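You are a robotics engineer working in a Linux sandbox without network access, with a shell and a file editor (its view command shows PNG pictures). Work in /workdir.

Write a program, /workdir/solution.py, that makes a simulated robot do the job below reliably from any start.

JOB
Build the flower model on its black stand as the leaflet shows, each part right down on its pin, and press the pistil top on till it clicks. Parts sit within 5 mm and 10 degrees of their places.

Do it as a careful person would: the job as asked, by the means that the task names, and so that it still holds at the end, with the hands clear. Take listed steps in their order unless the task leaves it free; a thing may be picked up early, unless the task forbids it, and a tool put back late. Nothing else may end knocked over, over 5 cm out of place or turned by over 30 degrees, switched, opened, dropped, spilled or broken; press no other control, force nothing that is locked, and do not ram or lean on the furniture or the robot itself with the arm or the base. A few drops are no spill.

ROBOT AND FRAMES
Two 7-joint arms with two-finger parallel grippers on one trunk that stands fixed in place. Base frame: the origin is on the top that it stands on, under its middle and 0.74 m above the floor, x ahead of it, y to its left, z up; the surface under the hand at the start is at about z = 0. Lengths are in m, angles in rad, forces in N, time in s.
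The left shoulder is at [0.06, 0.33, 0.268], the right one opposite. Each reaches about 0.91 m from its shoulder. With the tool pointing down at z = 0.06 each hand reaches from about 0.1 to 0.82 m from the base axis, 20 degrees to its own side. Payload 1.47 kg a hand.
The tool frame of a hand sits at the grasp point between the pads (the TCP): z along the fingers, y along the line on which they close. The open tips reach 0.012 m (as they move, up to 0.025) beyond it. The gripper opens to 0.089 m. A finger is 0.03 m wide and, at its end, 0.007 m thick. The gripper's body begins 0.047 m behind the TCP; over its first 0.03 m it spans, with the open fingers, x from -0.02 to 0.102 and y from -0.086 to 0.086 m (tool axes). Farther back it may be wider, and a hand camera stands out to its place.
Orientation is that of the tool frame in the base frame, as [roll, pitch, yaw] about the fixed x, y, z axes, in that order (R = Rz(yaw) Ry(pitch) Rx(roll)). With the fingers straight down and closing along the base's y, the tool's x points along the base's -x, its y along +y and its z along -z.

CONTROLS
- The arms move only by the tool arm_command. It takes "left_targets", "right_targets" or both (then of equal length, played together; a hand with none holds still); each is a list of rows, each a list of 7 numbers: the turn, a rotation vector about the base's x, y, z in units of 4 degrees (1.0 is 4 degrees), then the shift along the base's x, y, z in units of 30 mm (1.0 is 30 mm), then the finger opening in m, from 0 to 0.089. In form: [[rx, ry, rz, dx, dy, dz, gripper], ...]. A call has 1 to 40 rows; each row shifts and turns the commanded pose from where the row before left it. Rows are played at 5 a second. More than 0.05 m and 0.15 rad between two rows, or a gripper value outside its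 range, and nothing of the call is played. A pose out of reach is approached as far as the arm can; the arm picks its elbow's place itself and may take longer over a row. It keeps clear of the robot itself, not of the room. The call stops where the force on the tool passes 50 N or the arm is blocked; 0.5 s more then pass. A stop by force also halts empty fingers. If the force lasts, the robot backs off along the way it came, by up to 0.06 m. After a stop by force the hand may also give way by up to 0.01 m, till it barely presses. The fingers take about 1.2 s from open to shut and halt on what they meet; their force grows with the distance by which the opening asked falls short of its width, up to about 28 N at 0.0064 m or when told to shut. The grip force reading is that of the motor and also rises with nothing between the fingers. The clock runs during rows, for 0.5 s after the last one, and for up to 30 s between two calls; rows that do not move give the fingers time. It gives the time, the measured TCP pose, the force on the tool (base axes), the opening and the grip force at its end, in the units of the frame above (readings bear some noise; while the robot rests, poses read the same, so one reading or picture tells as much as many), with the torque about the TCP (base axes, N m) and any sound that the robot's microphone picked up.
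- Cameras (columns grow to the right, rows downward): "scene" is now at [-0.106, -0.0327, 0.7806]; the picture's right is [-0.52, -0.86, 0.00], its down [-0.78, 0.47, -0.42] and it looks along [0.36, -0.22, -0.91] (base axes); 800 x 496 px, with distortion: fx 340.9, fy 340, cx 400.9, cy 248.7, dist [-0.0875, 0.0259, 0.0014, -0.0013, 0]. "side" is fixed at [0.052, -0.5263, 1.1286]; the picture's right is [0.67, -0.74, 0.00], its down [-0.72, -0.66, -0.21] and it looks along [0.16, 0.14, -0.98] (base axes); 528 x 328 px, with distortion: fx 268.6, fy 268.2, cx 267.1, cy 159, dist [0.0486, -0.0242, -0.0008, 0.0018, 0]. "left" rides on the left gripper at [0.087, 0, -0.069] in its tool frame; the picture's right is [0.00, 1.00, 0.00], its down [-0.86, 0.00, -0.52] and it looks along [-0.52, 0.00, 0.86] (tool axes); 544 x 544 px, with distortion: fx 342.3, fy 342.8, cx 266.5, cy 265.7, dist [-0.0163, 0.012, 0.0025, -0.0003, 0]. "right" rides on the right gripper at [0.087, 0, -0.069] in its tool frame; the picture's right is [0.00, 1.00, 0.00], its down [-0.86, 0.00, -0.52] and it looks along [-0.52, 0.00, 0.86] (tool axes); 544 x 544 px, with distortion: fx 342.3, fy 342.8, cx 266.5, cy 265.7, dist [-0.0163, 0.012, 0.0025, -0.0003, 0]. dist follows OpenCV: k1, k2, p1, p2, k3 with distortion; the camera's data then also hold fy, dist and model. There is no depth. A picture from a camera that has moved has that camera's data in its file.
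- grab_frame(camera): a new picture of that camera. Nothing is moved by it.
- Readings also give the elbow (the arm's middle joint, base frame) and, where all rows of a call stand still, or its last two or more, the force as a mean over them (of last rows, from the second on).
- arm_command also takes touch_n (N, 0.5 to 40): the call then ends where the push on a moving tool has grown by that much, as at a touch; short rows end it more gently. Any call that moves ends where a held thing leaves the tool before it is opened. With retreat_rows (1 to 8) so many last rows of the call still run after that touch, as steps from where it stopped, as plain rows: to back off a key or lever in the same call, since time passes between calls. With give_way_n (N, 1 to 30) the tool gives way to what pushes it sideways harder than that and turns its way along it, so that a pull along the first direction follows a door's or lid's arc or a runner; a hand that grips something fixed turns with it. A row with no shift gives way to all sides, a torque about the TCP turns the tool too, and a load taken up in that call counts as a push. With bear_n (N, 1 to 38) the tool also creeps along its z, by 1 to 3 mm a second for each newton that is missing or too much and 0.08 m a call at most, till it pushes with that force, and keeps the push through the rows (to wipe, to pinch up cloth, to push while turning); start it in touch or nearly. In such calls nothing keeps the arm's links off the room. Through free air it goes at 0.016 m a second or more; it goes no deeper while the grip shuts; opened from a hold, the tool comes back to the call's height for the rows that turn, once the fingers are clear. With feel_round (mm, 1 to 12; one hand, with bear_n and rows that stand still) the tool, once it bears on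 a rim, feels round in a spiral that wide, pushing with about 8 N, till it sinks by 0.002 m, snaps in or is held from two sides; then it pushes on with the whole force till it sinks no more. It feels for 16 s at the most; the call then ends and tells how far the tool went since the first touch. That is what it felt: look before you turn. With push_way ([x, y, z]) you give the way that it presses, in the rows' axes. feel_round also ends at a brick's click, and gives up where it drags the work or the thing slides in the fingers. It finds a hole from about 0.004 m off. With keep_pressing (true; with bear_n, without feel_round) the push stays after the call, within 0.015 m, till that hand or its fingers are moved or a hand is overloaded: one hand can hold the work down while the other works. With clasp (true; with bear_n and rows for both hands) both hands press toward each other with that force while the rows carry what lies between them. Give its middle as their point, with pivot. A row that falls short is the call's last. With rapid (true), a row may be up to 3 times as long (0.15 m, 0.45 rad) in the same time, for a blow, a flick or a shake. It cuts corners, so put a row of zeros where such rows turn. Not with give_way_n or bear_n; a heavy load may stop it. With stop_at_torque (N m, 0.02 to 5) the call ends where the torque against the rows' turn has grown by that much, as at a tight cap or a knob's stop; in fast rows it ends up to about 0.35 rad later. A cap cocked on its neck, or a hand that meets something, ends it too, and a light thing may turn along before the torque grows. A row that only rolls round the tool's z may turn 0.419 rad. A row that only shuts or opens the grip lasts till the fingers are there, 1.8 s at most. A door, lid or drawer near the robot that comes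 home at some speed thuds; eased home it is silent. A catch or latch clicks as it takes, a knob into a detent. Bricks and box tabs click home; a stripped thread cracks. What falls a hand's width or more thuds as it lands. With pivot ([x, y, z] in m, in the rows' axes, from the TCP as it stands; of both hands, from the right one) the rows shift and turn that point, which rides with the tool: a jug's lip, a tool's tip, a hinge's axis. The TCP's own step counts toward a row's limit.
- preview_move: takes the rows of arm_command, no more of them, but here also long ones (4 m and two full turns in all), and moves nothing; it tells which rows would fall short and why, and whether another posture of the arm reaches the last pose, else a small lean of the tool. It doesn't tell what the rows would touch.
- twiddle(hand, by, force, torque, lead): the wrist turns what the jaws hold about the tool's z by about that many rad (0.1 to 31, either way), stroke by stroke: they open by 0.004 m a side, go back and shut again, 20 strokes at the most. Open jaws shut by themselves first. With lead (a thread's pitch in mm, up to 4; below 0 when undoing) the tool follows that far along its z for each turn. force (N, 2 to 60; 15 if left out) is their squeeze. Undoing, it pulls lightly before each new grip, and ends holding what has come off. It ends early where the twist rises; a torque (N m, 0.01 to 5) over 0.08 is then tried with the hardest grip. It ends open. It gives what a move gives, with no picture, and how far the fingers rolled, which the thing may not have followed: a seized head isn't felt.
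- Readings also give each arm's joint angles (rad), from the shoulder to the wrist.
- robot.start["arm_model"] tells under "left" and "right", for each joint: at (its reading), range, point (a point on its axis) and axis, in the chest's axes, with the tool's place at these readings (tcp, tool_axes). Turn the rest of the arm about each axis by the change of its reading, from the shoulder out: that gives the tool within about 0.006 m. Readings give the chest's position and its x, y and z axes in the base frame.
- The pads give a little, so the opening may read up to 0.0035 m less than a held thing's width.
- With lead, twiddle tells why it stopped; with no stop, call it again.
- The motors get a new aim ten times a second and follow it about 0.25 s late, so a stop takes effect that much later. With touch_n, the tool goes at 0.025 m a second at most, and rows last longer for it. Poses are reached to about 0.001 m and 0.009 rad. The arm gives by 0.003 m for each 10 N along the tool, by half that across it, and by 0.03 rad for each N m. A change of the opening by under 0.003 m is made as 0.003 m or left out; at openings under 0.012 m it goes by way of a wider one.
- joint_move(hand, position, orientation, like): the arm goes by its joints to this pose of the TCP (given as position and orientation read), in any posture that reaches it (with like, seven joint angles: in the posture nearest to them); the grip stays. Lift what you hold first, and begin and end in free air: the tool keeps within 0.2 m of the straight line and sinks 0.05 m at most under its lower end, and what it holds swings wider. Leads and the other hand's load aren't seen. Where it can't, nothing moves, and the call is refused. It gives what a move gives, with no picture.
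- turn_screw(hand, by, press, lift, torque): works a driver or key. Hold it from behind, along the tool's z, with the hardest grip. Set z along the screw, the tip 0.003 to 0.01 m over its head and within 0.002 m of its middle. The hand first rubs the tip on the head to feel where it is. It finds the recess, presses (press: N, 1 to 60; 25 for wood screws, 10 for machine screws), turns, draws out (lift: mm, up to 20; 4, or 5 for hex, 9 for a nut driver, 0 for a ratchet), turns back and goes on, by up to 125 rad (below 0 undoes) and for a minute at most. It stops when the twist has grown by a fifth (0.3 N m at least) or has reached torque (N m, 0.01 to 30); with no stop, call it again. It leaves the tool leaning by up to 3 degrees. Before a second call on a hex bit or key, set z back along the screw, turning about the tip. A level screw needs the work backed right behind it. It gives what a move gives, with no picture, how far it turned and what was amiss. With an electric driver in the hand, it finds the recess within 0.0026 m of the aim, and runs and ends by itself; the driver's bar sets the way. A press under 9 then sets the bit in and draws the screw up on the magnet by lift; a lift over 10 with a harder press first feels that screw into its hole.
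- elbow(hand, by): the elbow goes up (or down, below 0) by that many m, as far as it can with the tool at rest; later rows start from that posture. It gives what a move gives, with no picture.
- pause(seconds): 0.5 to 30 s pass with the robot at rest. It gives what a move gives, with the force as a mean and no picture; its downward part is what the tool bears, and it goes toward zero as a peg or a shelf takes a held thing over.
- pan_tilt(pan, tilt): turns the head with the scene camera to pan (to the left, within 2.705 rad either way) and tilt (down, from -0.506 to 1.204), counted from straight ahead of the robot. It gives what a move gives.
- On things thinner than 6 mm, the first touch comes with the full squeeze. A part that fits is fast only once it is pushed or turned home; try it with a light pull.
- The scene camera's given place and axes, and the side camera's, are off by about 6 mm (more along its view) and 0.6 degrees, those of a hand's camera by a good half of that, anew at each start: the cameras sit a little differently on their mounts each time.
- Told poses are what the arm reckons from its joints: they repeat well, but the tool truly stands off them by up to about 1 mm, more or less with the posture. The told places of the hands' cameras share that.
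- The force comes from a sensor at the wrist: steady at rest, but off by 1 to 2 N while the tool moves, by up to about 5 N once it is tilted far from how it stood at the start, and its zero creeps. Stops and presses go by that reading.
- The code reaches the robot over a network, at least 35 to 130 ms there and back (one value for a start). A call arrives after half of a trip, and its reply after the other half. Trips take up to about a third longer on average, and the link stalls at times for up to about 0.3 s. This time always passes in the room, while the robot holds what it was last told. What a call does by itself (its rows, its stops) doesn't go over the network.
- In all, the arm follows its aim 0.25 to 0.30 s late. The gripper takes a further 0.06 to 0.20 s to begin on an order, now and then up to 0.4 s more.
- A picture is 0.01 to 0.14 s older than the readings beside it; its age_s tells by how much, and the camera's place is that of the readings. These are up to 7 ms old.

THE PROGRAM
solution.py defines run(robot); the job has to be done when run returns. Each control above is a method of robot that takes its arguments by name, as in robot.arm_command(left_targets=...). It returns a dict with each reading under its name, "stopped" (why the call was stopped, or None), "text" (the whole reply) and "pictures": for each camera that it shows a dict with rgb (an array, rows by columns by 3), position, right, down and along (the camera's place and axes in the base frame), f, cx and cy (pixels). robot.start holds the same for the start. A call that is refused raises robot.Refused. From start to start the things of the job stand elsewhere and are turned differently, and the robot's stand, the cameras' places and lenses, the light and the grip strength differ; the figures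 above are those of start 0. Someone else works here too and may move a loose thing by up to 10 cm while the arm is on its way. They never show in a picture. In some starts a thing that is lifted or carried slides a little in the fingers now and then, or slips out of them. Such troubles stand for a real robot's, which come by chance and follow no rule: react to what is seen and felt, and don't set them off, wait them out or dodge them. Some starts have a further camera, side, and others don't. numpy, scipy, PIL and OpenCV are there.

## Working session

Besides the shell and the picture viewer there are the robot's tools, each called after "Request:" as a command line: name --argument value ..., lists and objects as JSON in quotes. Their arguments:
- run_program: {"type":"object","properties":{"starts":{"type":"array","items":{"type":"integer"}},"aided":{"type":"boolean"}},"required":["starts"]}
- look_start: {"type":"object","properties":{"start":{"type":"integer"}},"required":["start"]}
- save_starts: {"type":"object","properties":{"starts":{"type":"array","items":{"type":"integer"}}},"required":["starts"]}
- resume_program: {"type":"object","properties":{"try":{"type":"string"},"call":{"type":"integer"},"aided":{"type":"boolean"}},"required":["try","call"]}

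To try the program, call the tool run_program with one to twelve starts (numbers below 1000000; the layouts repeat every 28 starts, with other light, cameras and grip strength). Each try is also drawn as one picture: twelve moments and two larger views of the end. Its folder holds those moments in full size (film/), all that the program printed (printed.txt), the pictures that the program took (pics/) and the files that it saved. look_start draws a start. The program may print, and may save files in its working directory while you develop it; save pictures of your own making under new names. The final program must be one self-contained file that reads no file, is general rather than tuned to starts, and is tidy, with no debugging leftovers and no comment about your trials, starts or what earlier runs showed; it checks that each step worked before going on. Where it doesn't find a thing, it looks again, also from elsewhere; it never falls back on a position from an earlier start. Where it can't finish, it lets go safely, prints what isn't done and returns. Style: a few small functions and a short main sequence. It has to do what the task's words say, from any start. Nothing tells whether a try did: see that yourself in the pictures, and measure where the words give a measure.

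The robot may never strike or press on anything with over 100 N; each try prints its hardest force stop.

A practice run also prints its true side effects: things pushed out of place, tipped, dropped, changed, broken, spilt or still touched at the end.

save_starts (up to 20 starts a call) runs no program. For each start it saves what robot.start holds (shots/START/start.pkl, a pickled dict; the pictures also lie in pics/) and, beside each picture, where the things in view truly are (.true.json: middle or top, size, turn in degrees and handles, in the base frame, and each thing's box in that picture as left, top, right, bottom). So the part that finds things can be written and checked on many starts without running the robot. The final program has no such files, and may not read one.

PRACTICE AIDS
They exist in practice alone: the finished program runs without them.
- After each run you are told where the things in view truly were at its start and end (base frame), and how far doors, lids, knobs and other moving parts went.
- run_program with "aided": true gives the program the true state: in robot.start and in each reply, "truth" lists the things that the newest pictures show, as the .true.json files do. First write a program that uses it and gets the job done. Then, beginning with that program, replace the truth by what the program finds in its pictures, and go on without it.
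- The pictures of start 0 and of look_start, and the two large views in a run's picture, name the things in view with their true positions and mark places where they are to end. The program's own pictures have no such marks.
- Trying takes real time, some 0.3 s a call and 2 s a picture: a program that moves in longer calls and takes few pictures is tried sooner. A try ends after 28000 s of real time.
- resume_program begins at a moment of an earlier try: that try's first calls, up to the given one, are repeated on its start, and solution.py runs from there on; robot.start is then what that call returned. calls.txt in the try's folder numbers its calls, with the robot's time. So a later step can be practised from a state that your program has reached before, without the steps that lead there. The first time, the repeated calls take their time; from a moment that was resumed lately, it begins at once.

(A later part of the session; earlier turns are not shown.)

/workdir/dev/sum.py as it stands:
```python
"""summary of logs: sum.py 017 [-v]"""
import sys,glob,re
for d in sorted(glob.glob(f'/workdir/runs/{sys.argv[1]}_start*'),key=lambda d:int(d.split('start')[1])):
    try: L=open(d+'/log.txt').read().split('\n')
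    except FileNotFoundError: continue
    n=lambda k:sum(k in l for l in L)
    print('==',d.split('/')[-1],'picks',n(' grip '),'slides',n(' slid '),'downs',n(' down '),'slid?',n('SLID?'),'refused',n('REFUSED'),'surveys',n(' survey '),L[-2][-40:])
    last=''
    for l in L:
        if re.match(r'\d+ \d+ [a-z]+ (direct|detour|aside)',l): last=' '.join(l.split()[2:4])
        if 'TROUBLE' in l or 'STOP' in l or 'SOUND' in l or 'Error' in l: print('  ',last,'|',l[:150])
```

Request:
run_program --starts '[20,22,23,24,25,26,27,32,37]'

```text
start 20: the program ran to its end; ended at 1357 s after 729 calls; force stops 0; side effects: none; picture: runs/030_start20/film.png
truly, at the start (base frame, m): flower model stand middle [0.315, -0.36, 0.058], turned -90.0 degrees; model leaf middle [0.37, 0.052, 0.019], turned -7.0 degrees; model leaf middle [0.289, -0.726, 0.029], turned 0.0 degrees; narrow sepal middle [0.154, -0.496, 0.01], turned 90.0 degrees; model petal middle [0.134, -0.168, 0.005], turned -81.0 degrees; narrow sepal middle [0.418, -0.592, 0.02], turned -166.0 degrees; model petal middle [0.297, -0.061, 0.036], turned -3.0 degrees; stamen middle [0.329, -0.573, 0.042], turned -90.0 degrees; narrow sepal middle [0.243, -0.535, 0.014], turned 2.0 degrees; model petal middle [0.293, -0.143, 0.036], turned -3.0 degrees; stamen middle [0.329, -0.612, 0.042], turned -90.0 degrees; narrow sepal middle [0.053, -0.646, 0.01], turned -162.0 degrees; model petal middle [0.412, -0.066, 0.036], turned -3.0 degrees; stamen middle [0.329, -0.651, 0.042], turned -90.0 degrees; narrow sepal middle [0.392, -0.733, 0.02], turned 148.0 degrees; model petal middle [0.431, -0.187, 0.011], turned -110.0 degrees
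truly, at the end (base frame, m): flower model stand middle [0.315, -0.36, 0.058], turned -90.0 degrees; model leaf middle [0.236, -0.259, 0.039], turned 128.0 degrees; model leaf middle [0.236, -0.461, 0.039], turned -128.0 degrees; narrow sepal middle [0.288, -0.275, 0.088], turned 108.0 degrees; model petal middle [0.344, -0.273, 0.106], turned 72.0 degrees; stamen middle [0.34, -0.341, 0.112], turned 89.0 degrees; narrow sepal middle [0.226, -0.36, 0.088], turned -180.0 degrees; model petal middle [0.241, -0.306, 0.106], turned 144.0 degrees; stamen middle [0.305, -0.33, 0.112], turned 153.0 degrees; narrow sepal middle [0.387, -0.307, 0.088], turned 36.0 degrees; model petal middle [0.407, -0.36, 0.107], turned 0.0 degrees; stamen middle [0.284, -0.36, 0.112], turned -129.0 degrees; narrow sepal middle [0.387, -0.412, 0.088], turned -36.0 degrees; model petal middle [0.241, -0.414, 0.106], turned -144.0 degrees; stamen middle [0.306, -0.389, 0.112], turned -62.0 degrees; narrow sepal middle [0.288, -0.445, 0.088], turned -108.0 degrees

start 22: the program ran to its end; ended at 6159 s after 2568 calls; force stops 0; side effects: none; picture: runs/030_start22/film.png
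truly, at the start (base frame, m): flower model stand middle [0.251, -0.245, 0.058], turned -90.0 degrees; model leaf middle [0.291, 0.132, 0.029], turned 0.0 degrees; model leaf middle [0.283, -0.633, 0.029], turned 0.0 degrees; narrow sepal middle [0.149, -0.46, 0.01], turned -1.0 degrees; model petal middle [0.157, 0.176, 0.011], turned 46.0 degrees; stamen middle [0.323, -0.441, 0.042], turned -90.0 degrees; narrow sepal middle [0.466, -0.479, 0.016], turned 4.0 degrees; model petal middle [0.177, 0.05, 0.036], turned 0.0 degrees; stamen middle [0.323, -0.48, 0.042], turned -90.0 degrees; narrow sepal middle [0.51, -0.552, 0.01], turned 130.0 degrees; model petal middle [0.177, -0.033, 0.036], turned 0.0 degrees; stamen middle [0.323, -0.519, 0.042], turned -90.0 degrees; narrow sepal middle [0.186, -0.67, 0.01], turned -108.0 degrees; model petal middle [0.292, 0.049, 0.036], turned 0.0 degrees; stamen middle [0.323, -0.558, 0.042], turned -90.0 degrees; narrow sepal middle [0.421, -0.722, 0.01], turned -174.0 degrees
truly, at the end (base frame, m): flower model stand middle [0.248, -0.242, 0.058], turned -92.0 degrees; model leaf middle [0.173, -0.137, 0.039], turned 126.0 degrees; model leaf middle [0.04, -0.583, 0.009], turned 0.0 degrees; narrow sepal middle [0.399, -0.124, 0.01], turned 0.0 degrees; model petal middle [0.041, 0.158, 0.005], turned -180.0 degrees; stamen middle [0.323, -0.441, 0.042], turned -90.0 degrees; narrow sepal middle [0.466, -0.479, 0.016], turned 4.0 degrees; model petal middle [0.177, 0.05, 0.036], turned 0.0 degrees; stamen middle [0.323, -0.48, 0.042], turned -90.0 degrees; narrow sepal middle [0.51, -0.552, 0.01], turned 130.0 degrees; model petal middle [0.04, -0.163, 0.005], turned 45.0 degrees; stamen middle [0.323, -0.519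, 0.042], turned -90.0 degrees; narrow sepal middle [0.56, -0.642, 0.01], turned 1.0 degrees; model petal middle [0.561, 0.117, 0.005], turned 45.0 degrees; stamen middle [0.323, -0.558, 0.042], turned -90.0 degrees; narrow sepal middle [0.421, -0.722, 0.01], turned -174.0 degrees
Not done: 1 of the leaf parts.
Not done: 5 of the sepal parts.
Not done: 1 of the cup parts.
Not done: 1 of the core parts.
Not done: 1 of the pistil parts.
Not done: 5 of the stamen parts.
Not done: 5 of the petal parts.
Not done: the pistil top hasn't clicked.

start 23: the program ran to its end; ended at 1429 s after 725 calls; force stops 0; side effects: none; picture: runs/030_start23/film.png
truly, at the start (base frame, m): flower model stand middle [0.347, -0.097, 0.058], turned -91.0 degrees; model leaf middle [0.441, 0.39, 0.013], turned -151.0 degrees; model leaf middle [0.284, -0.433, 0.029], turned 0.0 degrees; narrow sepal middle [0.105, -0.468, 0.01], turned -139.0 degrees; model petal middle [0.263, 0.345, 0.036], turned -6.0 degrees; stamen middle [0.323, -0.241, 0.042], turned -90.0 degrees; narrow sepal middle [0.079, -0.195, 0.01], turned 62.0 degrees; model petal middle [0.254, 0.262, 0.036], turned -6.0 degrees; stamen middle [0.323, -0.28, 0.042], turned -90.0 degrees; narrow sepal middle [0.544, -0.435, 0.01], turned 82.0 degrees; model petal middle [0.191, 0.163, 0.012], turned -175.0 degrees; stamen middle [0.323, -0.319, 0.042], turned -90.0 degrees; narrow sepal middle [0.385, -0.427, 0.02], turned -10.0 degrees; model petal middle [0.134, -0.076, 0.005], turned -86.0 degrees; stamen middle [0.323, -0.358, 0.042], turned -90.0 degrees; narrow sepal middle [0.262, -0.294, 0.02], turned -177.0 degrees
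truly, at the end (base frame, m): flower model stand middle [0.347, -0.096, 0.058], turned -91.0 degrees; model leaf middle [0.267, -0.196, 0.039], turned -129.0 degrees; model leaf middle [0.27, 0.006, 0.039], turned 127.0 degrees; narrow sepal middle [0.419, -0.15, 0.088], turned -37.0 degrees; model petal middle [0.272, -0.149, 0.106], turned -145.0 degrees; stamen middle [0.372, -0.079, 0.112], turned 36.0 degrees; narrow sepal middle [0.321, -0.011, 0.088], turned 107.0 degrees; model petal middle [0.377, -0.01, 0.107], turned 71.0 degrees; stamen middle [0.338, -0.067, 0.112], turned 152.0 degrees; narrow sepal middle [0.318, -0.181, 0.088], turned -109.0 degrees; model petal middle [0.439, -0.098, 0.106], turned -1.0 degrees; stamen middle [0.316, -0.096, 0.112], turned -135.0 degrees; narrow sepal middle [0.258, -0.095, 0.088], turned 179.0 degrees; model petal middle [0.374, -0.184, 0.107], turned -73.0 degrees; stamen middle [0.337, -0.126, 0.112], turned -63.0 degrees; narrow sepal middle [0.42, -0.045, 0.088], turned 35.0 degrees

start 24: the program ran to its end; ended at 1606 s after 825 calls; force stops 0; side effects: none; picture: runs/030_start24/film.png
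truly, at the start (base frame, m): flower model stand middle [0.276, -0.064, 0.058], turned 102.0 degrees; model leaf middle [0.45, 0.378, 0.014], turned 2.0 degrees; model leaf middle [0.202, -0.445, 0.013], turned -27.0 degrees; narrow sepal middle [0.044, -0.168, 0.01], turned 154.0 degrees; model petal middle [0.273, 0.322, 0.036], turned 12.0 degrees; stamen middle [0.323, -0.241, 0.042], turned -90.0 degrees; narrow sepal middle [0.407, -0.281, 0.02], turned -132.0 degrees; model petal middle [0.29, 0.241, 0.036], turned 12.0 degrees; stamen middle [0.323, -0.28, 0.042], turned -90.0 degrees; narrow sepal middle [0.595, -0.374, 0.01], turned -7.0 degrees; model petal middle [0.308, 0.16, 0.036], turned 12.0 degrees; stamen middle [0.323, -0.319, 0.042], turned -90.0 degrees; narrow sepal middle [0.412, -0.5, 0.01], turned -180.0 degrees; model petal middle [0.403, 0.265, 0.036], turned 12.0 degrees; stamen middle [0.323, -0.358, 0.042], turned -90.0 degrees; narrow sepal middle [0.411, -0.424, 0.02], turned 90.0 degrees
truly, at the end (base frame, m): flower model stand middle [0.276, -0.064, 0.058], turned 102.0 degrees; model leaf middle [0.374, -0.147, 0.039], turned -40.0 degrees; model leaf middle [0.333, 0.051, 0.039], turned 64.0 degrees; narrow sepal middle [0.321, -0.142, 0.088], turned -60.0 degrees; model petal middle [0.337, 0.004, 0.107], turned 48.0 degrees; stamen middle [0.255, -0.087, 0.112], turned -85.0 degrees; narrow sepal middle [0.216, -0.13, 0.088], turned -132.0 degrees; model petal middle [0.266, -0.155, 0.107], turned -96.0 degrees; stamen middle [0.292, -0.091, 0.112], turned -15.0 degrees; narrow sepal middle [0.286, 0.025, 0.088], turned 84.0 degrees; model petal middle [0.23, 0.015, 0.107], turned 120.0 degrees; stamen middle [0.307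, -0.058, 0.112], turned 61.0 degrees; narrow sepal middle [0.195, -0.027, 0.088], turned 156.0 degrees; model petal middle [0.359, -0.102, 0.106], turned -24.0 degrees; stamen middle [0.28, -0.033, 0.112], turned 140.0 degrees; narrow sepal middle [0.363, -0.046, 0.088], turned 12.0 degrees

start 25: the program ran to its end; ended at 1391 s after 733 calls; force stops 0; side effects: none; picture: runs/030_start25/film.png
truly, at the start (base frame, m): flower model stand middle [0.333, -0.132, 0.058], turned -83.0 degrees; model leaf middle [0.426, 0.317, 0.014], turned 89.0 degrees; model leaf middle [0.152, -0.548, 0.009], turned -124.0 degrees; narrow sepal middle [0.456, -0.305, 0.016], turned 46.0 degrees; model petal middle [0.288, 0.246, 0.036], turned 0.0 degrees; stamen middle [0.323, -0.341, 0.042], turned -90.0 degrees; narrow sepal middle [0.359, -0.566, 0.016], turned -30.0 degrees; model petal middle [0.288, 0.163, 0.036], turned 0.0 degrees; stamen middle [0.323, -0.38, 0.042], turned -90.0 degrees; narrow sepal middle [0.131, -0.197, 0.01], turned -95.0 degrees; model petal middle [0.287, 0.08, 0.036], turned 0.0 degrees; stamen middle [0.323, -0.419, 0.042], turned -90.0 degrees; narrow sepal middle [0.555, -0.532, 0.01], turned -109.0 degrees; model petal middle [0.403, 0.163, 0.036], turned 0.0 degrees; stamen middle [0.323, -0.458, 0.042], turned -90.0 degrees; narrow sepal middle [0.252, -0.613, 0.01], turned -170.0 degrees
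truly, at the end (base frame, m): flower model stand middle [0.333, -0.132, 0.058], turned -83.0 degrees; model leaf middle [0.243, -0.041, 0.039], turned 135.0 degrees; model leaf middle [0.267, -0.242, 0.039], turned -121.0 degrees; narrow sepal middle [0.399, -0.071, 0.088], turned 43.0 degrees; model petal middle [0.372, -0.215, 0.107], turned -65.0 degrees; stamen middle [0.357, -0.111, 0.112], turned 89.0 degrees; narrow sepal middle [0.245, -0.143, 0.088], turned -173.0 degrees; model petal middle [0.253, -0.088, 0.107], turned 151.0 degrees; stamen middle [0.321, -0.104, 0.112], turned 153.0 degrees; narrow sepal middle [0.296, -0.051, 0.088], turned 115.0 degrees; model petal middle [0.424, -0.121, 0.106], turned 7.0 degrees; stamen middle [0.303, -0.136, 0.112], turned -127.0 degrees; narrow sepal middle [0.316, -0.22, 0.088], turned -101.0 degrees; model petal middle [0.266, -0.194, 0.107], turned -137.0 degrees; stamen middle [0.328, -0.162, 0.112], turned -54.0 degrees; narrow sepal middle [0.412, -0.176, 0.088], turned -29.0 degrees

start 26: the program ran to its end; ended at 3857 s after 2043 calls; force stops 0; side effects: fm sepal4 on the floor; picture: runs/030_start26/film.png
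truly, at the start (base frame, m): flower model stand middle [0.285, -0.236, 0.058], turned -87.0 degrees; model leaf middle [0.298, 0.125, 0.029], turned -9.0 degrees; model leaf middle [0.283, -0.633, 0.029], turned 0.0 degrees; narrow sepal middle [0.44, -0.127, 0.01], turned 113.0 degrees; model petal middle [0.169, 0.185, 0.011], turned 105.0 degrees; stamen middle [0.323, -0.441, 0.042], turned -90.0 degrees; narrow sepal middle [0.333, -0.715, 0.01], turned -13.0 degrees; model petal middle [0.173, 0.06, 0.036], turned -9.0 degrees; stamen middle [0.323, -0.48, 0.042], turned -90.0 degrees; narrow sepal middle [0.439, -0.291, 0.01], turned -149.0 degrees; model petal middle [0.161, -0.022, 0.036], turned -9.0 degrees; stamen middle [0.323, -0.519, 0.042], turned -90.0 degrees; narrow sepal middle [0.512, -0.58, 0.01], turned -67.0 degrees; model petal middle [0.287, 0.042, 0.036], turned -9.0 degrees; stamen middle [0.323, -0.558, 0.042], turned -90.0 degrees; narrow sepal middle [0.408, -0.643, 0.027], turned 0.0 degrees
truly, at the end (base frame, m): flower model stand middle [0.285, -0.236, 0.058], turned -87.0 degrees; model leaf middle [0.201, -0.138, 0.039], turned 131.0 degrees; model leaf middle [0.21, -0.341, 0.039], turned -125.0 degrees; narrow sepal middle [0.253, -0.153, 0.088], turned 110.0 degrees; model petal middle [0.169, 0.185, 0.011], turned 105.0 degrees; stamen middle [0.323, -0.441, 0.042], turned -90.0 degrees; narrow sepal middle [0.359, -0.285, 0.088], turned -33.0 degrees; model petal middle [0.173, 0.06, 0.036], turned -9.0 degrees; stamen middle [0.323, -0.48, 0.042], turned -90.0 degrees; narrow sepal middle [0.355, -0.18, 0.088], turned 39.0 degrees; model petal middle [0.161, -0.022, 0.036], turned -9.0 degrees; stamen middle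 [0.323, -0.519, 0.042], turned -90.0 degrees; narrow sepal middle [0.196, -0.24, 0.088], turned -178.0 degrees; model petal middle [0.287, 0.042, 0.036], turned -9.0 degrees; stamen middle [0.323, -0.558, 0.042], turned -90.0 degrees; narrow sepal middle [0.225, -1.16, -0.73], turned 72.0 degrees
Not done: 1 of the sepal parts.
Not done: 1 of the cup parts.
Not done: 1 of the core parts.
Not done: 1 of the pistil parts.
Not done: 5 of the stamen parts.
Not done: 5 of the petal parts.
Not done: the pistil top hasn't clicked.

start 27: the program ran to its end; ended at 1591 s after 830 calls; force stops 0; side effects: none; picture: runs/030_start27/film.png
truly, at the start (base frame, m): flower model stand middle [0.309, -0.448, 0.058], turned -90.0 degrees; model leaf middle [0.411, -0.077, 0.014], turned 10.0 degrees; model leaf middle [0.163, -0.855, 0.009], turned 72.0 degrees; narrow sepal middle [0.143, -0.714, 0.01], turned 173.0 degrees; model petal middle [0.268, -0.033, 0.01], turned -178.0 degrees; stamen middle [0.323, -0.641, 0.042], turned -90.0 degrees; narrow sepal middle [0.332, -0.908, 0.01], turned -178.0 degrees; model petal middle [0.246, -0.162, 0.036], turned -15.0 degrees; stamen middle [0.323, -0.68, 0.042], turned -90.0 degrees; narrow sepal middle [0.131, -0.606, 0.01], turned 23.0 degrees; model petal middle [0.225, -0.242, 0.036], turned -15.0 degrees; stamen middle [0.323, -0.719, 0.042], turned -90.0 degrees; narrow sepal middle [0.424, -0.582, 0.01], turned 175.0 degrees; model petal middle [0.357, -0.192, 0.036], turned -15.0 degrees; stamen middle [0.323, -0.758, 0.042], turned -90.0 degrees; narrow sepal middle [0.438, -0.887, 0.014], turned 93.0 degrees
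truly, at the end (base frame, m): flower model stand middle [0.309, -0.448, 0.058], turned -90.0 degrees; model leaf middle [0.23, -0.347, 0.039], turned 128.0 degrees; model leaf middle [0.23, -0.55, 0.039], turned -128.0 degrees; narrow sepal middle [0.219, -0.448, 0.088], turned -180.0 degrees; model petal middle [0.235, -0.502, 0.106], turned -144.0 degrees; stamen middle [0.334, -0.43, 0.112], turned 70.0 degrees; narrow sepal middle [0.381, -0.501, 0.088], turned -36.0 degrees; model petal middle [0.338, -0.535, 0.107], turned -71.0 degrees; stamen middle [0.299, -0.419, 0.112], turned 154.0 degrees; narrow sepal middle [0.281, -0.363, 0.088], turned 108.0 degrees; model petal middle [0.4, -0.448, 0.106], turned 0.0 degrees; stamen middle [0.278, -0.449, 0.112], turned -134.0 degrees; narrow sepal middle [0.381, -0.396, 0.088], turned 36.0 degrees; model petal middle [0.235, -0.394, 0.106], turned 144.0 degrees; stamen middle [0.299, -0.478, 0.112], turned -63.0 degrees; narrow sepal middle [0.281, -0.533, 0.088], turned -108.0 degrees

start 32: the program ran to its end; ended at 1583 s after 770 calls; force stops 0; side effects: none; picture: runs/030_start32/film.png
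truly, at the start (base frame, m): flower model stand middle [0.343, -0.042, 0.058], turned -107.0 degrees; model leaf middle [0.439, 0.409, 0.014], turned 114.0 degrees; model leaf middle [0.263, -0.505, 0.009], turned -29.0 degrees; narrow sepal middle [0.437, -0.231, 0.013], turned 153.0 degrees; model petal middle [0.288, 0.357, 0.036], turned -5.0 degrees; stamen middle [0.323, -0.241, 0.042], turned -90.0 degrees; narrow sepal middle [0.42, -0.487, 0.01], turned 154.0 degrees; model petal middle [0.281, 0.274, 0.036], turned -5.0 degrees; stamen middle [0.323, -0.28, 0.042], turned -90.0 degrees; narrow sepal middle [0.147, -0.03, 0.01], turned 68.0 degrees; model petal middle [0.274, 0.191, 0.036], turned -5.0 degrees; stamen middle [0.323, -0.319, 0.042], turned -90.0 degrees; narrow sepal middle [0.243, -0.251, 0.02], turned -124.0 degrees; model petal middle [0.395, 0.264, 0.036], turned -5.0 degrees; stamen middle [0.323, -0.358, 0.042], turned -90.0 degrees; narrow sepal middle [0.504, -0.314, 0.01], turned 63.0 degrees
truly, at the end (base frame, m): flower model stand middle [0.343, -0.042, 0.058], turned -107.0 degrees; model leaf middle [0.238, -0.115, 0.039], turned -145.0 degrees; model leaf middle [0.296, 0.078, 0.039], turned 111.0 degrees; narrow sepal middle [0.341, 0.048, 0.088], turned 91.0 degrees; model petal middle [0.345, -0.133, 0.107], turned -89.0 degrees; stamen middle [0.372, -0.031, 0.112], turned 66.0 degrees; narrow sepal middle [0.397, -0.113, 0.088], turned -53.0 degrees; model petal middle [0.256, -0.071, 0.107], turned -161.0 degrees; stamen middle [0.342, -0.011, 0.112], turned 136.0 degrees; narrow sepal middle [0.427, -0.012, 0.088], turned 19.0 degrees; model petal middle [0.395, 0.034, 0.107], turned 55.0 degrees; stamen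 middle [0.313, -0.032, 0.112], turned -150.0 degrees; narrow sepal middle [0.257, -0.016, 0.088], turned 163.0 degrees; model petal middle [0.287, 0.031, 0.106], turned 127.0 degrees; stamen middle [0.325, -0.067, 0.112], turned -78.0 degrees; narrow sepal middle [0.29, -0.114, 0.089], turned -128.0 degrees

start 37: the program ran to its end; ended at 1906 s after 946 calls; force stops 0; side effects: none; picture: runs/030_start37/film.png
truly, at the start (base frame, m): flower model stand middle [0.347, -0.191, 0.058], turned 5.0 degrees; model leaf middle [0.45, 0.264, 0.009], turned -110.0 degrees; model leaf middle [0.24, -0.531, 0.014], turned 6.0 degrees; narrow sepal middle [0.172, -0.148, 0.01], turned -31.0 degrees; model petal middle [0.211, 0.251, 0.01], turned -21.0 degrees; stamen middle [0.323, -0.341, 0.042], turned -90.0 degrees; narrow sepal middle [0.511, -0.37, 0.01], turned -73.0 degrees; model petal middle [0.251, 0.115, 0.036], turned 5.0 degrees; stamen middle [0.323, -0.38, 0.042], turned -90.0 degrees; narrow sepal middle [0.414, -0.583, 0.012], turned 135.0 degrees; model petal middle [0.233, -0.013, 0.011], turned -118.0 degrees; stamen middle [0.323, -0.419, 0.042], turned -90.0 degrees; narrow sepal middle [0.094, -0.212, 0.01], turned 154.0 degrees; model petal middle [0.366, 0.126, 0.036], turned 5.0 degrees; stamen middle [0.323, -0.458, 0.042], turned -90.0 degrees; narrow sepal middle [0.314, -0.605, 0.01], turned 6.0 degrees
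truly, at the end (base frame, m): flower model stand middle [0.347, -0.191, 0.058], turned 5.0 degrees; model leaf middle [0.253, -0.278, 0.039], turned -137.0 degrees; model leaf middle [0.454, -0.262, 0.039], turned -33.0 degrees; narrow sepal middle [0.265, -0.226, 0.088], turned -157.0 degrees; model petal middle [0.407, -0.26, 0.106], turned -49.0 degrees; stamen middle [0.327, -0.168, 0.112], turned 176.0 degrees; narrow sepal middle [0.355, -0.28, 0.088], turned -85.0 degrees; model petal middle [0.3, -0.269, 0.106], turned -121.0 degrees; stamen middle [0.319, -0.203, 0.112], turned -113.0 degrees; narrow sepal middle [0.289, -0.123, 0.088], turned 131.0 degrees; model petal middle [0.34, -0.1, 0.106], turned 95.0 degrees; stamen middle [0.35, -0.222, 0.112], turned -28.0 degrees; narrow sepal middle [0.434, -0.212, 0.088], turned -13.0 degrees; model petal middle [0.258, -0.17, 0.106], turned 167.0 degrees; stamen middle [0.377, -0.198, 0.112], turned 36.0 degrees; narrow sepal middle [0.394, -0.115, 0.088], turned 59.0 degrees
```

```bash
cd /workdir; python dev/sum.py 030 | grep "==" | cut -c1-200; grep -v "DEVIATION\|  stand\|on pin\|  before\|  grip\|  held\|SLID\|  inspect\|  plan\|  down" runs/030_start22/log.txt | cut -c1-150 | head -70
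```

```text
== 030_start20 picks 21 slides 20 downs 1 slid? 3 refused 13 surveys 1 729 1357 END real 1861 cpu 202
== 030_start22 picks 61 slides 1 downs 60 slid? 6 refused 44 surveys 12 2568 6159 END real 23582 cpu 18649
== 030_start23 picks 21 slides 20 downs 1 slid? 2 refused 4 surveys 1 725 1429 END real 1932 cpu 214
== 030_start24 picks 22 slides 20 downs 1 slid? 4 refused 7 surveys 2 825 1606 END real 2245 cpu 289
== 030_start25 picks 21 slides 21 downs 1 slid? 5 refused 9 surveys 1 733 1391 END real 1950 cpu 236
== 030_start26 picks 11 slides 6 downs 3 slid? 2 refused 10 surveys 38 2043 3857 END real 4769 cpu 1049
== 030_start27 picks 24 slides 21 downs 3 slid? 3 refused 10 surveys 2 830 1591 END real 2137 cpu 252
== 030_start32 picks 22 slides 23 downs 2 slid? 7 refused 2 surveys 1 770 1583 END real 2129 cpu 264
== 030_start37 picks 28 slides 20 downs 8 slid? 3 refused 9 surveys 1 946 1906 END real 2583 cpu 368
41 49 survey [251.8 -244.3  -2.6][-0.2 -0.3 -0.6] lea79 pet73 pet71 pet70 pet67 sep59 sep58 pis56 lea54 sta53 sep52 sta52 pet52 sep50 sta49 cup47 sep4
41 49 cup clear [0.16, -0.39, 0.0] r w33+11 tip[-7, 0, 13] lean 24/24 to [0.08, -0.58]
63 127   REFUSED joint_move 4.98
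64 127   REFUSED joint_move 2.49
67 131   REFUSED joint_move 2.52
81 157 leaf direct [0.29, 0.13, 0.03] l w45+11 tip[36, 0, 24] lean 2/0 to [0.2, -0.17]
100 191   to leaf [-54.  70.] lean 2
102 196   try [0. 0.]
106 203   slid 2.2 off [-0.1 -0.1] open 46.4 F[-0.1  0.8 -0.3] stop
111 209 leaf direct [0.28, -0.63, 0.03] r w45+11 tip[36, 0, 27] lean 23/24 to [0.2, -0.31]
128 246 TROUBLE the leaf can't get there as it is held
140 271 leaf direct [0.56, 0.12, 0.01] r w45+11 tip[36, 0, 27] lean 6/24 to [0.2, -0.31]
162 311 TROUBLE the leaf can't get there as it is held
172 330 leaf detour [0.44, 0.1, 0.01] l w45+11 tip[47, 0, 24] lean 6/6 to [0.53, 0.09]
195 377 leaf sideways [0.56, 0.14, 0.01] l w45+11 tip[36, 0, 27] lean 6/24 to [0.2, -0.31]
218 417   to leaf [-54. -70.] lean 24
222 430 TROUBLE the leaf doesn't go onto its pin
226 438   REFUSED joint_move 0.52
237 460 leaf clear [0.56, 0.12, 0.01] l w45+11 tip[50, 0, 25] lean 6/6 to [0.38, 0.08]
267 514 petal clear [0.29, 0.05, 0.04] l w79+11 tip[59, 0, 38] lean 22/8 to [0.52, 0.08]
297 570 petal clear [0.18, -0.03, 0.04] r w13+11 tip[-15, 0, 11] lean 15/44 to [0.0, -0.2]
326 632   REFUSED joint_move 0.64
328 633   REFUSED joint_move 0.32
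337 652   REFUSED joint_move 1.03
339 654   REFUSED joint_move 0.97
340 654   REFUSED joint_move 0.48
348 669 sepal clear [0.15, -0.46, 0.01] r w12+11 tip[-5, 0, 8] lean 5/4 to [0.37, -0.12]
369 709   REFUSED joint_move 0.83
370 709   REFUSED joint_move 0.42
387 742 leaf direct [0.42, 0.08, 0.01] r w45+11 tip[36, 0, 27] lean 5/24 to [0.2, -0.31]
402 768 TROUBLE the leaf can't get there as it is held
406 775   REFUSED joint_move 1.24
407 775   REFUSED joint_move 0.64
418 797 pistil clear [0.2, -0.58, 0.02] r w19+11 tip[4, 0, 66] lean 8/0 to [0.44, 0.06]
435 825   REFUSED joint_move 0.7
450 852 leaf direct [0.14, -0.52, 0.01] r w45+11 tip[36, 0, 27] lean 6/24 to [0.2, -0.31]
469 891 TROUBLE the leaf can't get there as it is held
479 912 leaf detour [0.04, -0.46, 0.01] r w12+11 tip[-2, 0, 5] lean 6/6 to [0.08, 0.16]
507 979 leaf sideways [0.14, -0.46, 0.01] r w45+11 tip[40, 0, 27] lean 18/36 to [0.2, -0.31]
527 1018 TROUBLE the leaf can't get there as it is held
537 1038 leaf clear [0.04, -0.5, 0.01] r w12+11 tip[-2, 0, 5] lean 6/6 to [0.08, 0.16]
557 1096   REFUSED joint_move 0.74
582 1145   REFUSED joint_move 0.78
584 1147   REFUSED joint_move 0.42
586 1148   REFUSED joint_move 0.24
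588 1149   REFUSED joint_move 0.14
588 1149   BLACKLIST [2.56, 0.59, -0.63, 1.87, -0.4, 1.08, 1.04]
588 1149 TROUBLE the right arm doesn't take that way
588 1149 petal clear [0.16, 0.18, 0.01] r w13+11 tip[-8, 0, 13] lean 14/8 to [0.19, -0.5]
605 1199   REFUSED joint_move 0.93
607 1201   REFUSED joint_move 0.47
609 1202   REFUSED joint_move 0.24
611 1203   REFUSED joint_move 0.13
611 1203   BLACKLIST [1.33, 0.3, 0.04, 1.83, 0.12, 1.23, -2.63]
611 1203 TROUBLE the right arm doesn't take that way
611 1203 petal clear [0.16, 0.18, 0.01] r w13+11 tip[-8, 0, 13] lean 14/8 to [0.19, -0.5]
647 1271 petal clear [0.04, -0.16, 0.01] r w79+11 tip[50, 0, 35] lean 8/8 to [0.0, -0.43]
653 1288 TROUBLE no free way for the right arm
653 1288 leaf direct [0.04, 0.16, 0.01] l w45+11 tip[36, 0, 27] lean 6/24 to [0.2, -0.31]
684 1379 TROUBLE the leaf can't get there as it is held
697 1410 cup clear [0.08, -0.58, 0.01] r w33+11 tip[0, 0, 5] lean 1/0 to [0.42, -0.34]
726 1471 leaf direct [0.04, -0.48, 0.01] r w45+11 tip[36, 0, 27] lean 5/24 to [0.2, -0.31]
743 1500 TROUBLE the leaf can't get there as it is held
746 1502   REFUSED joint_move 1.78
748 1504   REFUSED joint_move 0.9
757 1523 leaf detour [0.04, -0.64, 0.01] r w45+11 tip[47, 0, 24] lean 6/6 to [-0.0, 0.16]
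784 1589 leaf sideways [0.04, 0.16, 0.01] l w45+11 tip[40, 0, 27] lean 18/36 to [0.2, -0.31]
817 1708   REFUSED joint_move 0.74
823 1715   REFUSED joint_move 0.64
828 1722   to leaf [-54. -70.] lean 35
```

```bash
cd /workdir; grep -v "DEVIATION\|  stand\|on pin" runs/030_start26/log.txt | grep -B14 -A6 "left the tool" | cut -c1-170 | head -80; grep -c survey runs/030_start26/log.txt
```

```text
132 246   held 0.23 [2.3 -1.5 -3.6][1. -0.5 0.3] open 43.2 v132
132 246   SLID? 0.57 [0.8 -10.6  2.2][-18.9 -1.8 -3.4] 120
132 246 TROUBLE the leaf can't get there as it is held
134 252   held 0.57 [0.4 0.1 -0.6][-0.4 -0.4 -0.2] open 43.2 v134
137 256   held 0.62 [0. -0.  0.1][-0. 0. -0.] open 43.2 v137
139 266   down [0.2 -0.6 -0.1][-0.1 0.1 0.2] open 43.2 F[ 0.8 -0.2 -0.1] stop
142 271 leaf direct [0.52, 0.06, 0.05] r w45+11 tip[34, 0, 26] lean 28/12 to [0.23, -0.31]
147 284   inspect leaf 2 0.67 moved [ 30.8  -4.1 -38.1] tilt 49
147 284 leaf detour [0.55, 0.06, 0.01] l w12+6 tip[-9, 0, 12] lean 46/6 to [0.44, 0.2]
157 305   inspect leaf 2 0.59 moved [-0.5  0.6  1.6] tilt 48
157 305   plan l w12+11 tip[-9, 0, 12] lean 45/6 to [0.44, 0.2]
161 318   before 0.72 0.91 [0.1 0.2 -0.2][-0.4 -0.3 -0.3] v161
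164 324   grip 12.3 open 12.5 F[-0.3  0.1  0.4] 
166 328   SOUND thud
166 328   STOP arm_command stopped in row 3 (left hand): the held thing left the tool; the commanded pose is now the measured one
167 328 TROUBLE a leaf has slipped out
213 403 survey [284.5 -235.4  0. ][0. 0. 2.5] cup81 sep77 sta74 pet74 sep73 sep73 sep73 pet71 pet70 cor69 sta68 sta68 sta68 sta68 pis66 sep65 lea64 pet61 pet59
213 403 leaf detour [0.52, 0.02, 0.01] l w12+11 tip[-5, 0, 12] lean 44/6 to [0.44, 0.18]
220 446   inspect leaf 2 0.64 moved [-0.1 -0.   0.3] tilt 48
220 446   plan l w12+6 tip[-5, 0, 12] lean 44/6 to [0.44, 0.18]
225 460   before 0.68 0.85 [0.1 0. -0.1][-0.2 -0.2 -0.2] v225
--
370 721   held 0.66 [-0.2 0.1 0.2][0.2 -0.1 0.2] open 24.8 v370
370 721   to sepal [-61.  -0.] lean 11
372 725   held 0.66 [0.  0.1 -0. ][-0.  0.3 -0.1] open 24.8 v372
372 725   try [0. 0.]
374 730   caught 13.8
377 735   slid 1.0 off [-0.3  0. ] open 24.8 F[-0.8  0.   1.1] stop
382 740 sepal direct [0.41, -0.64, 0.02] r w25+11 tip[26, 0, 19] lean 1/0 to [0.34, -0.27]
387 749   inspect sepal 2 0.78 moved [-0.3 -1.   2.1] tilt 1
387 749   plan r w25+11 tip[26, 0, 19] lean 1/0 to [0.34, -0.27]
391 759   before 0.8 0.99 [0.3 -0.3 0.4][-0.1 0.2 0.2] v391
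394 764   grip 24.9 open 24.8 F[-0.2  0.   0.5] 
397 768   held 0.71 [1.  0.4 -0.9][-0.4 -2.8 -1.6] open 24.8 v397
398 768   REFUSED joint_move 1.46
400 771   SOUND thud
400 771   STOP joint_move stopped (right hand): the held thing left the tool; the commanded pose is now the measured one
400 771 TROUBLE the right arm was stopped on its way
401 773   SOUND thud, thud, thud, thud
402 773 TROUBLE a sepal has slipped out
448 842 survey [284.5 -235.5  0. ][0. 0. 2.6] cup87 sep75 sta68 pet67 pet66 sta66 pet66 pet66 pet65 sta65 sta63 cor63 pis62 sta58
448 842 sepal direct [0.33, -0.72, 0.01] r w25+11 tip[28, 0, 19] lean 4/12 to [0.34, -0.27]
454 874   inspect sepal 2 0.75 moved [-0.9 -1.2  1.5] tilt 16
38
```

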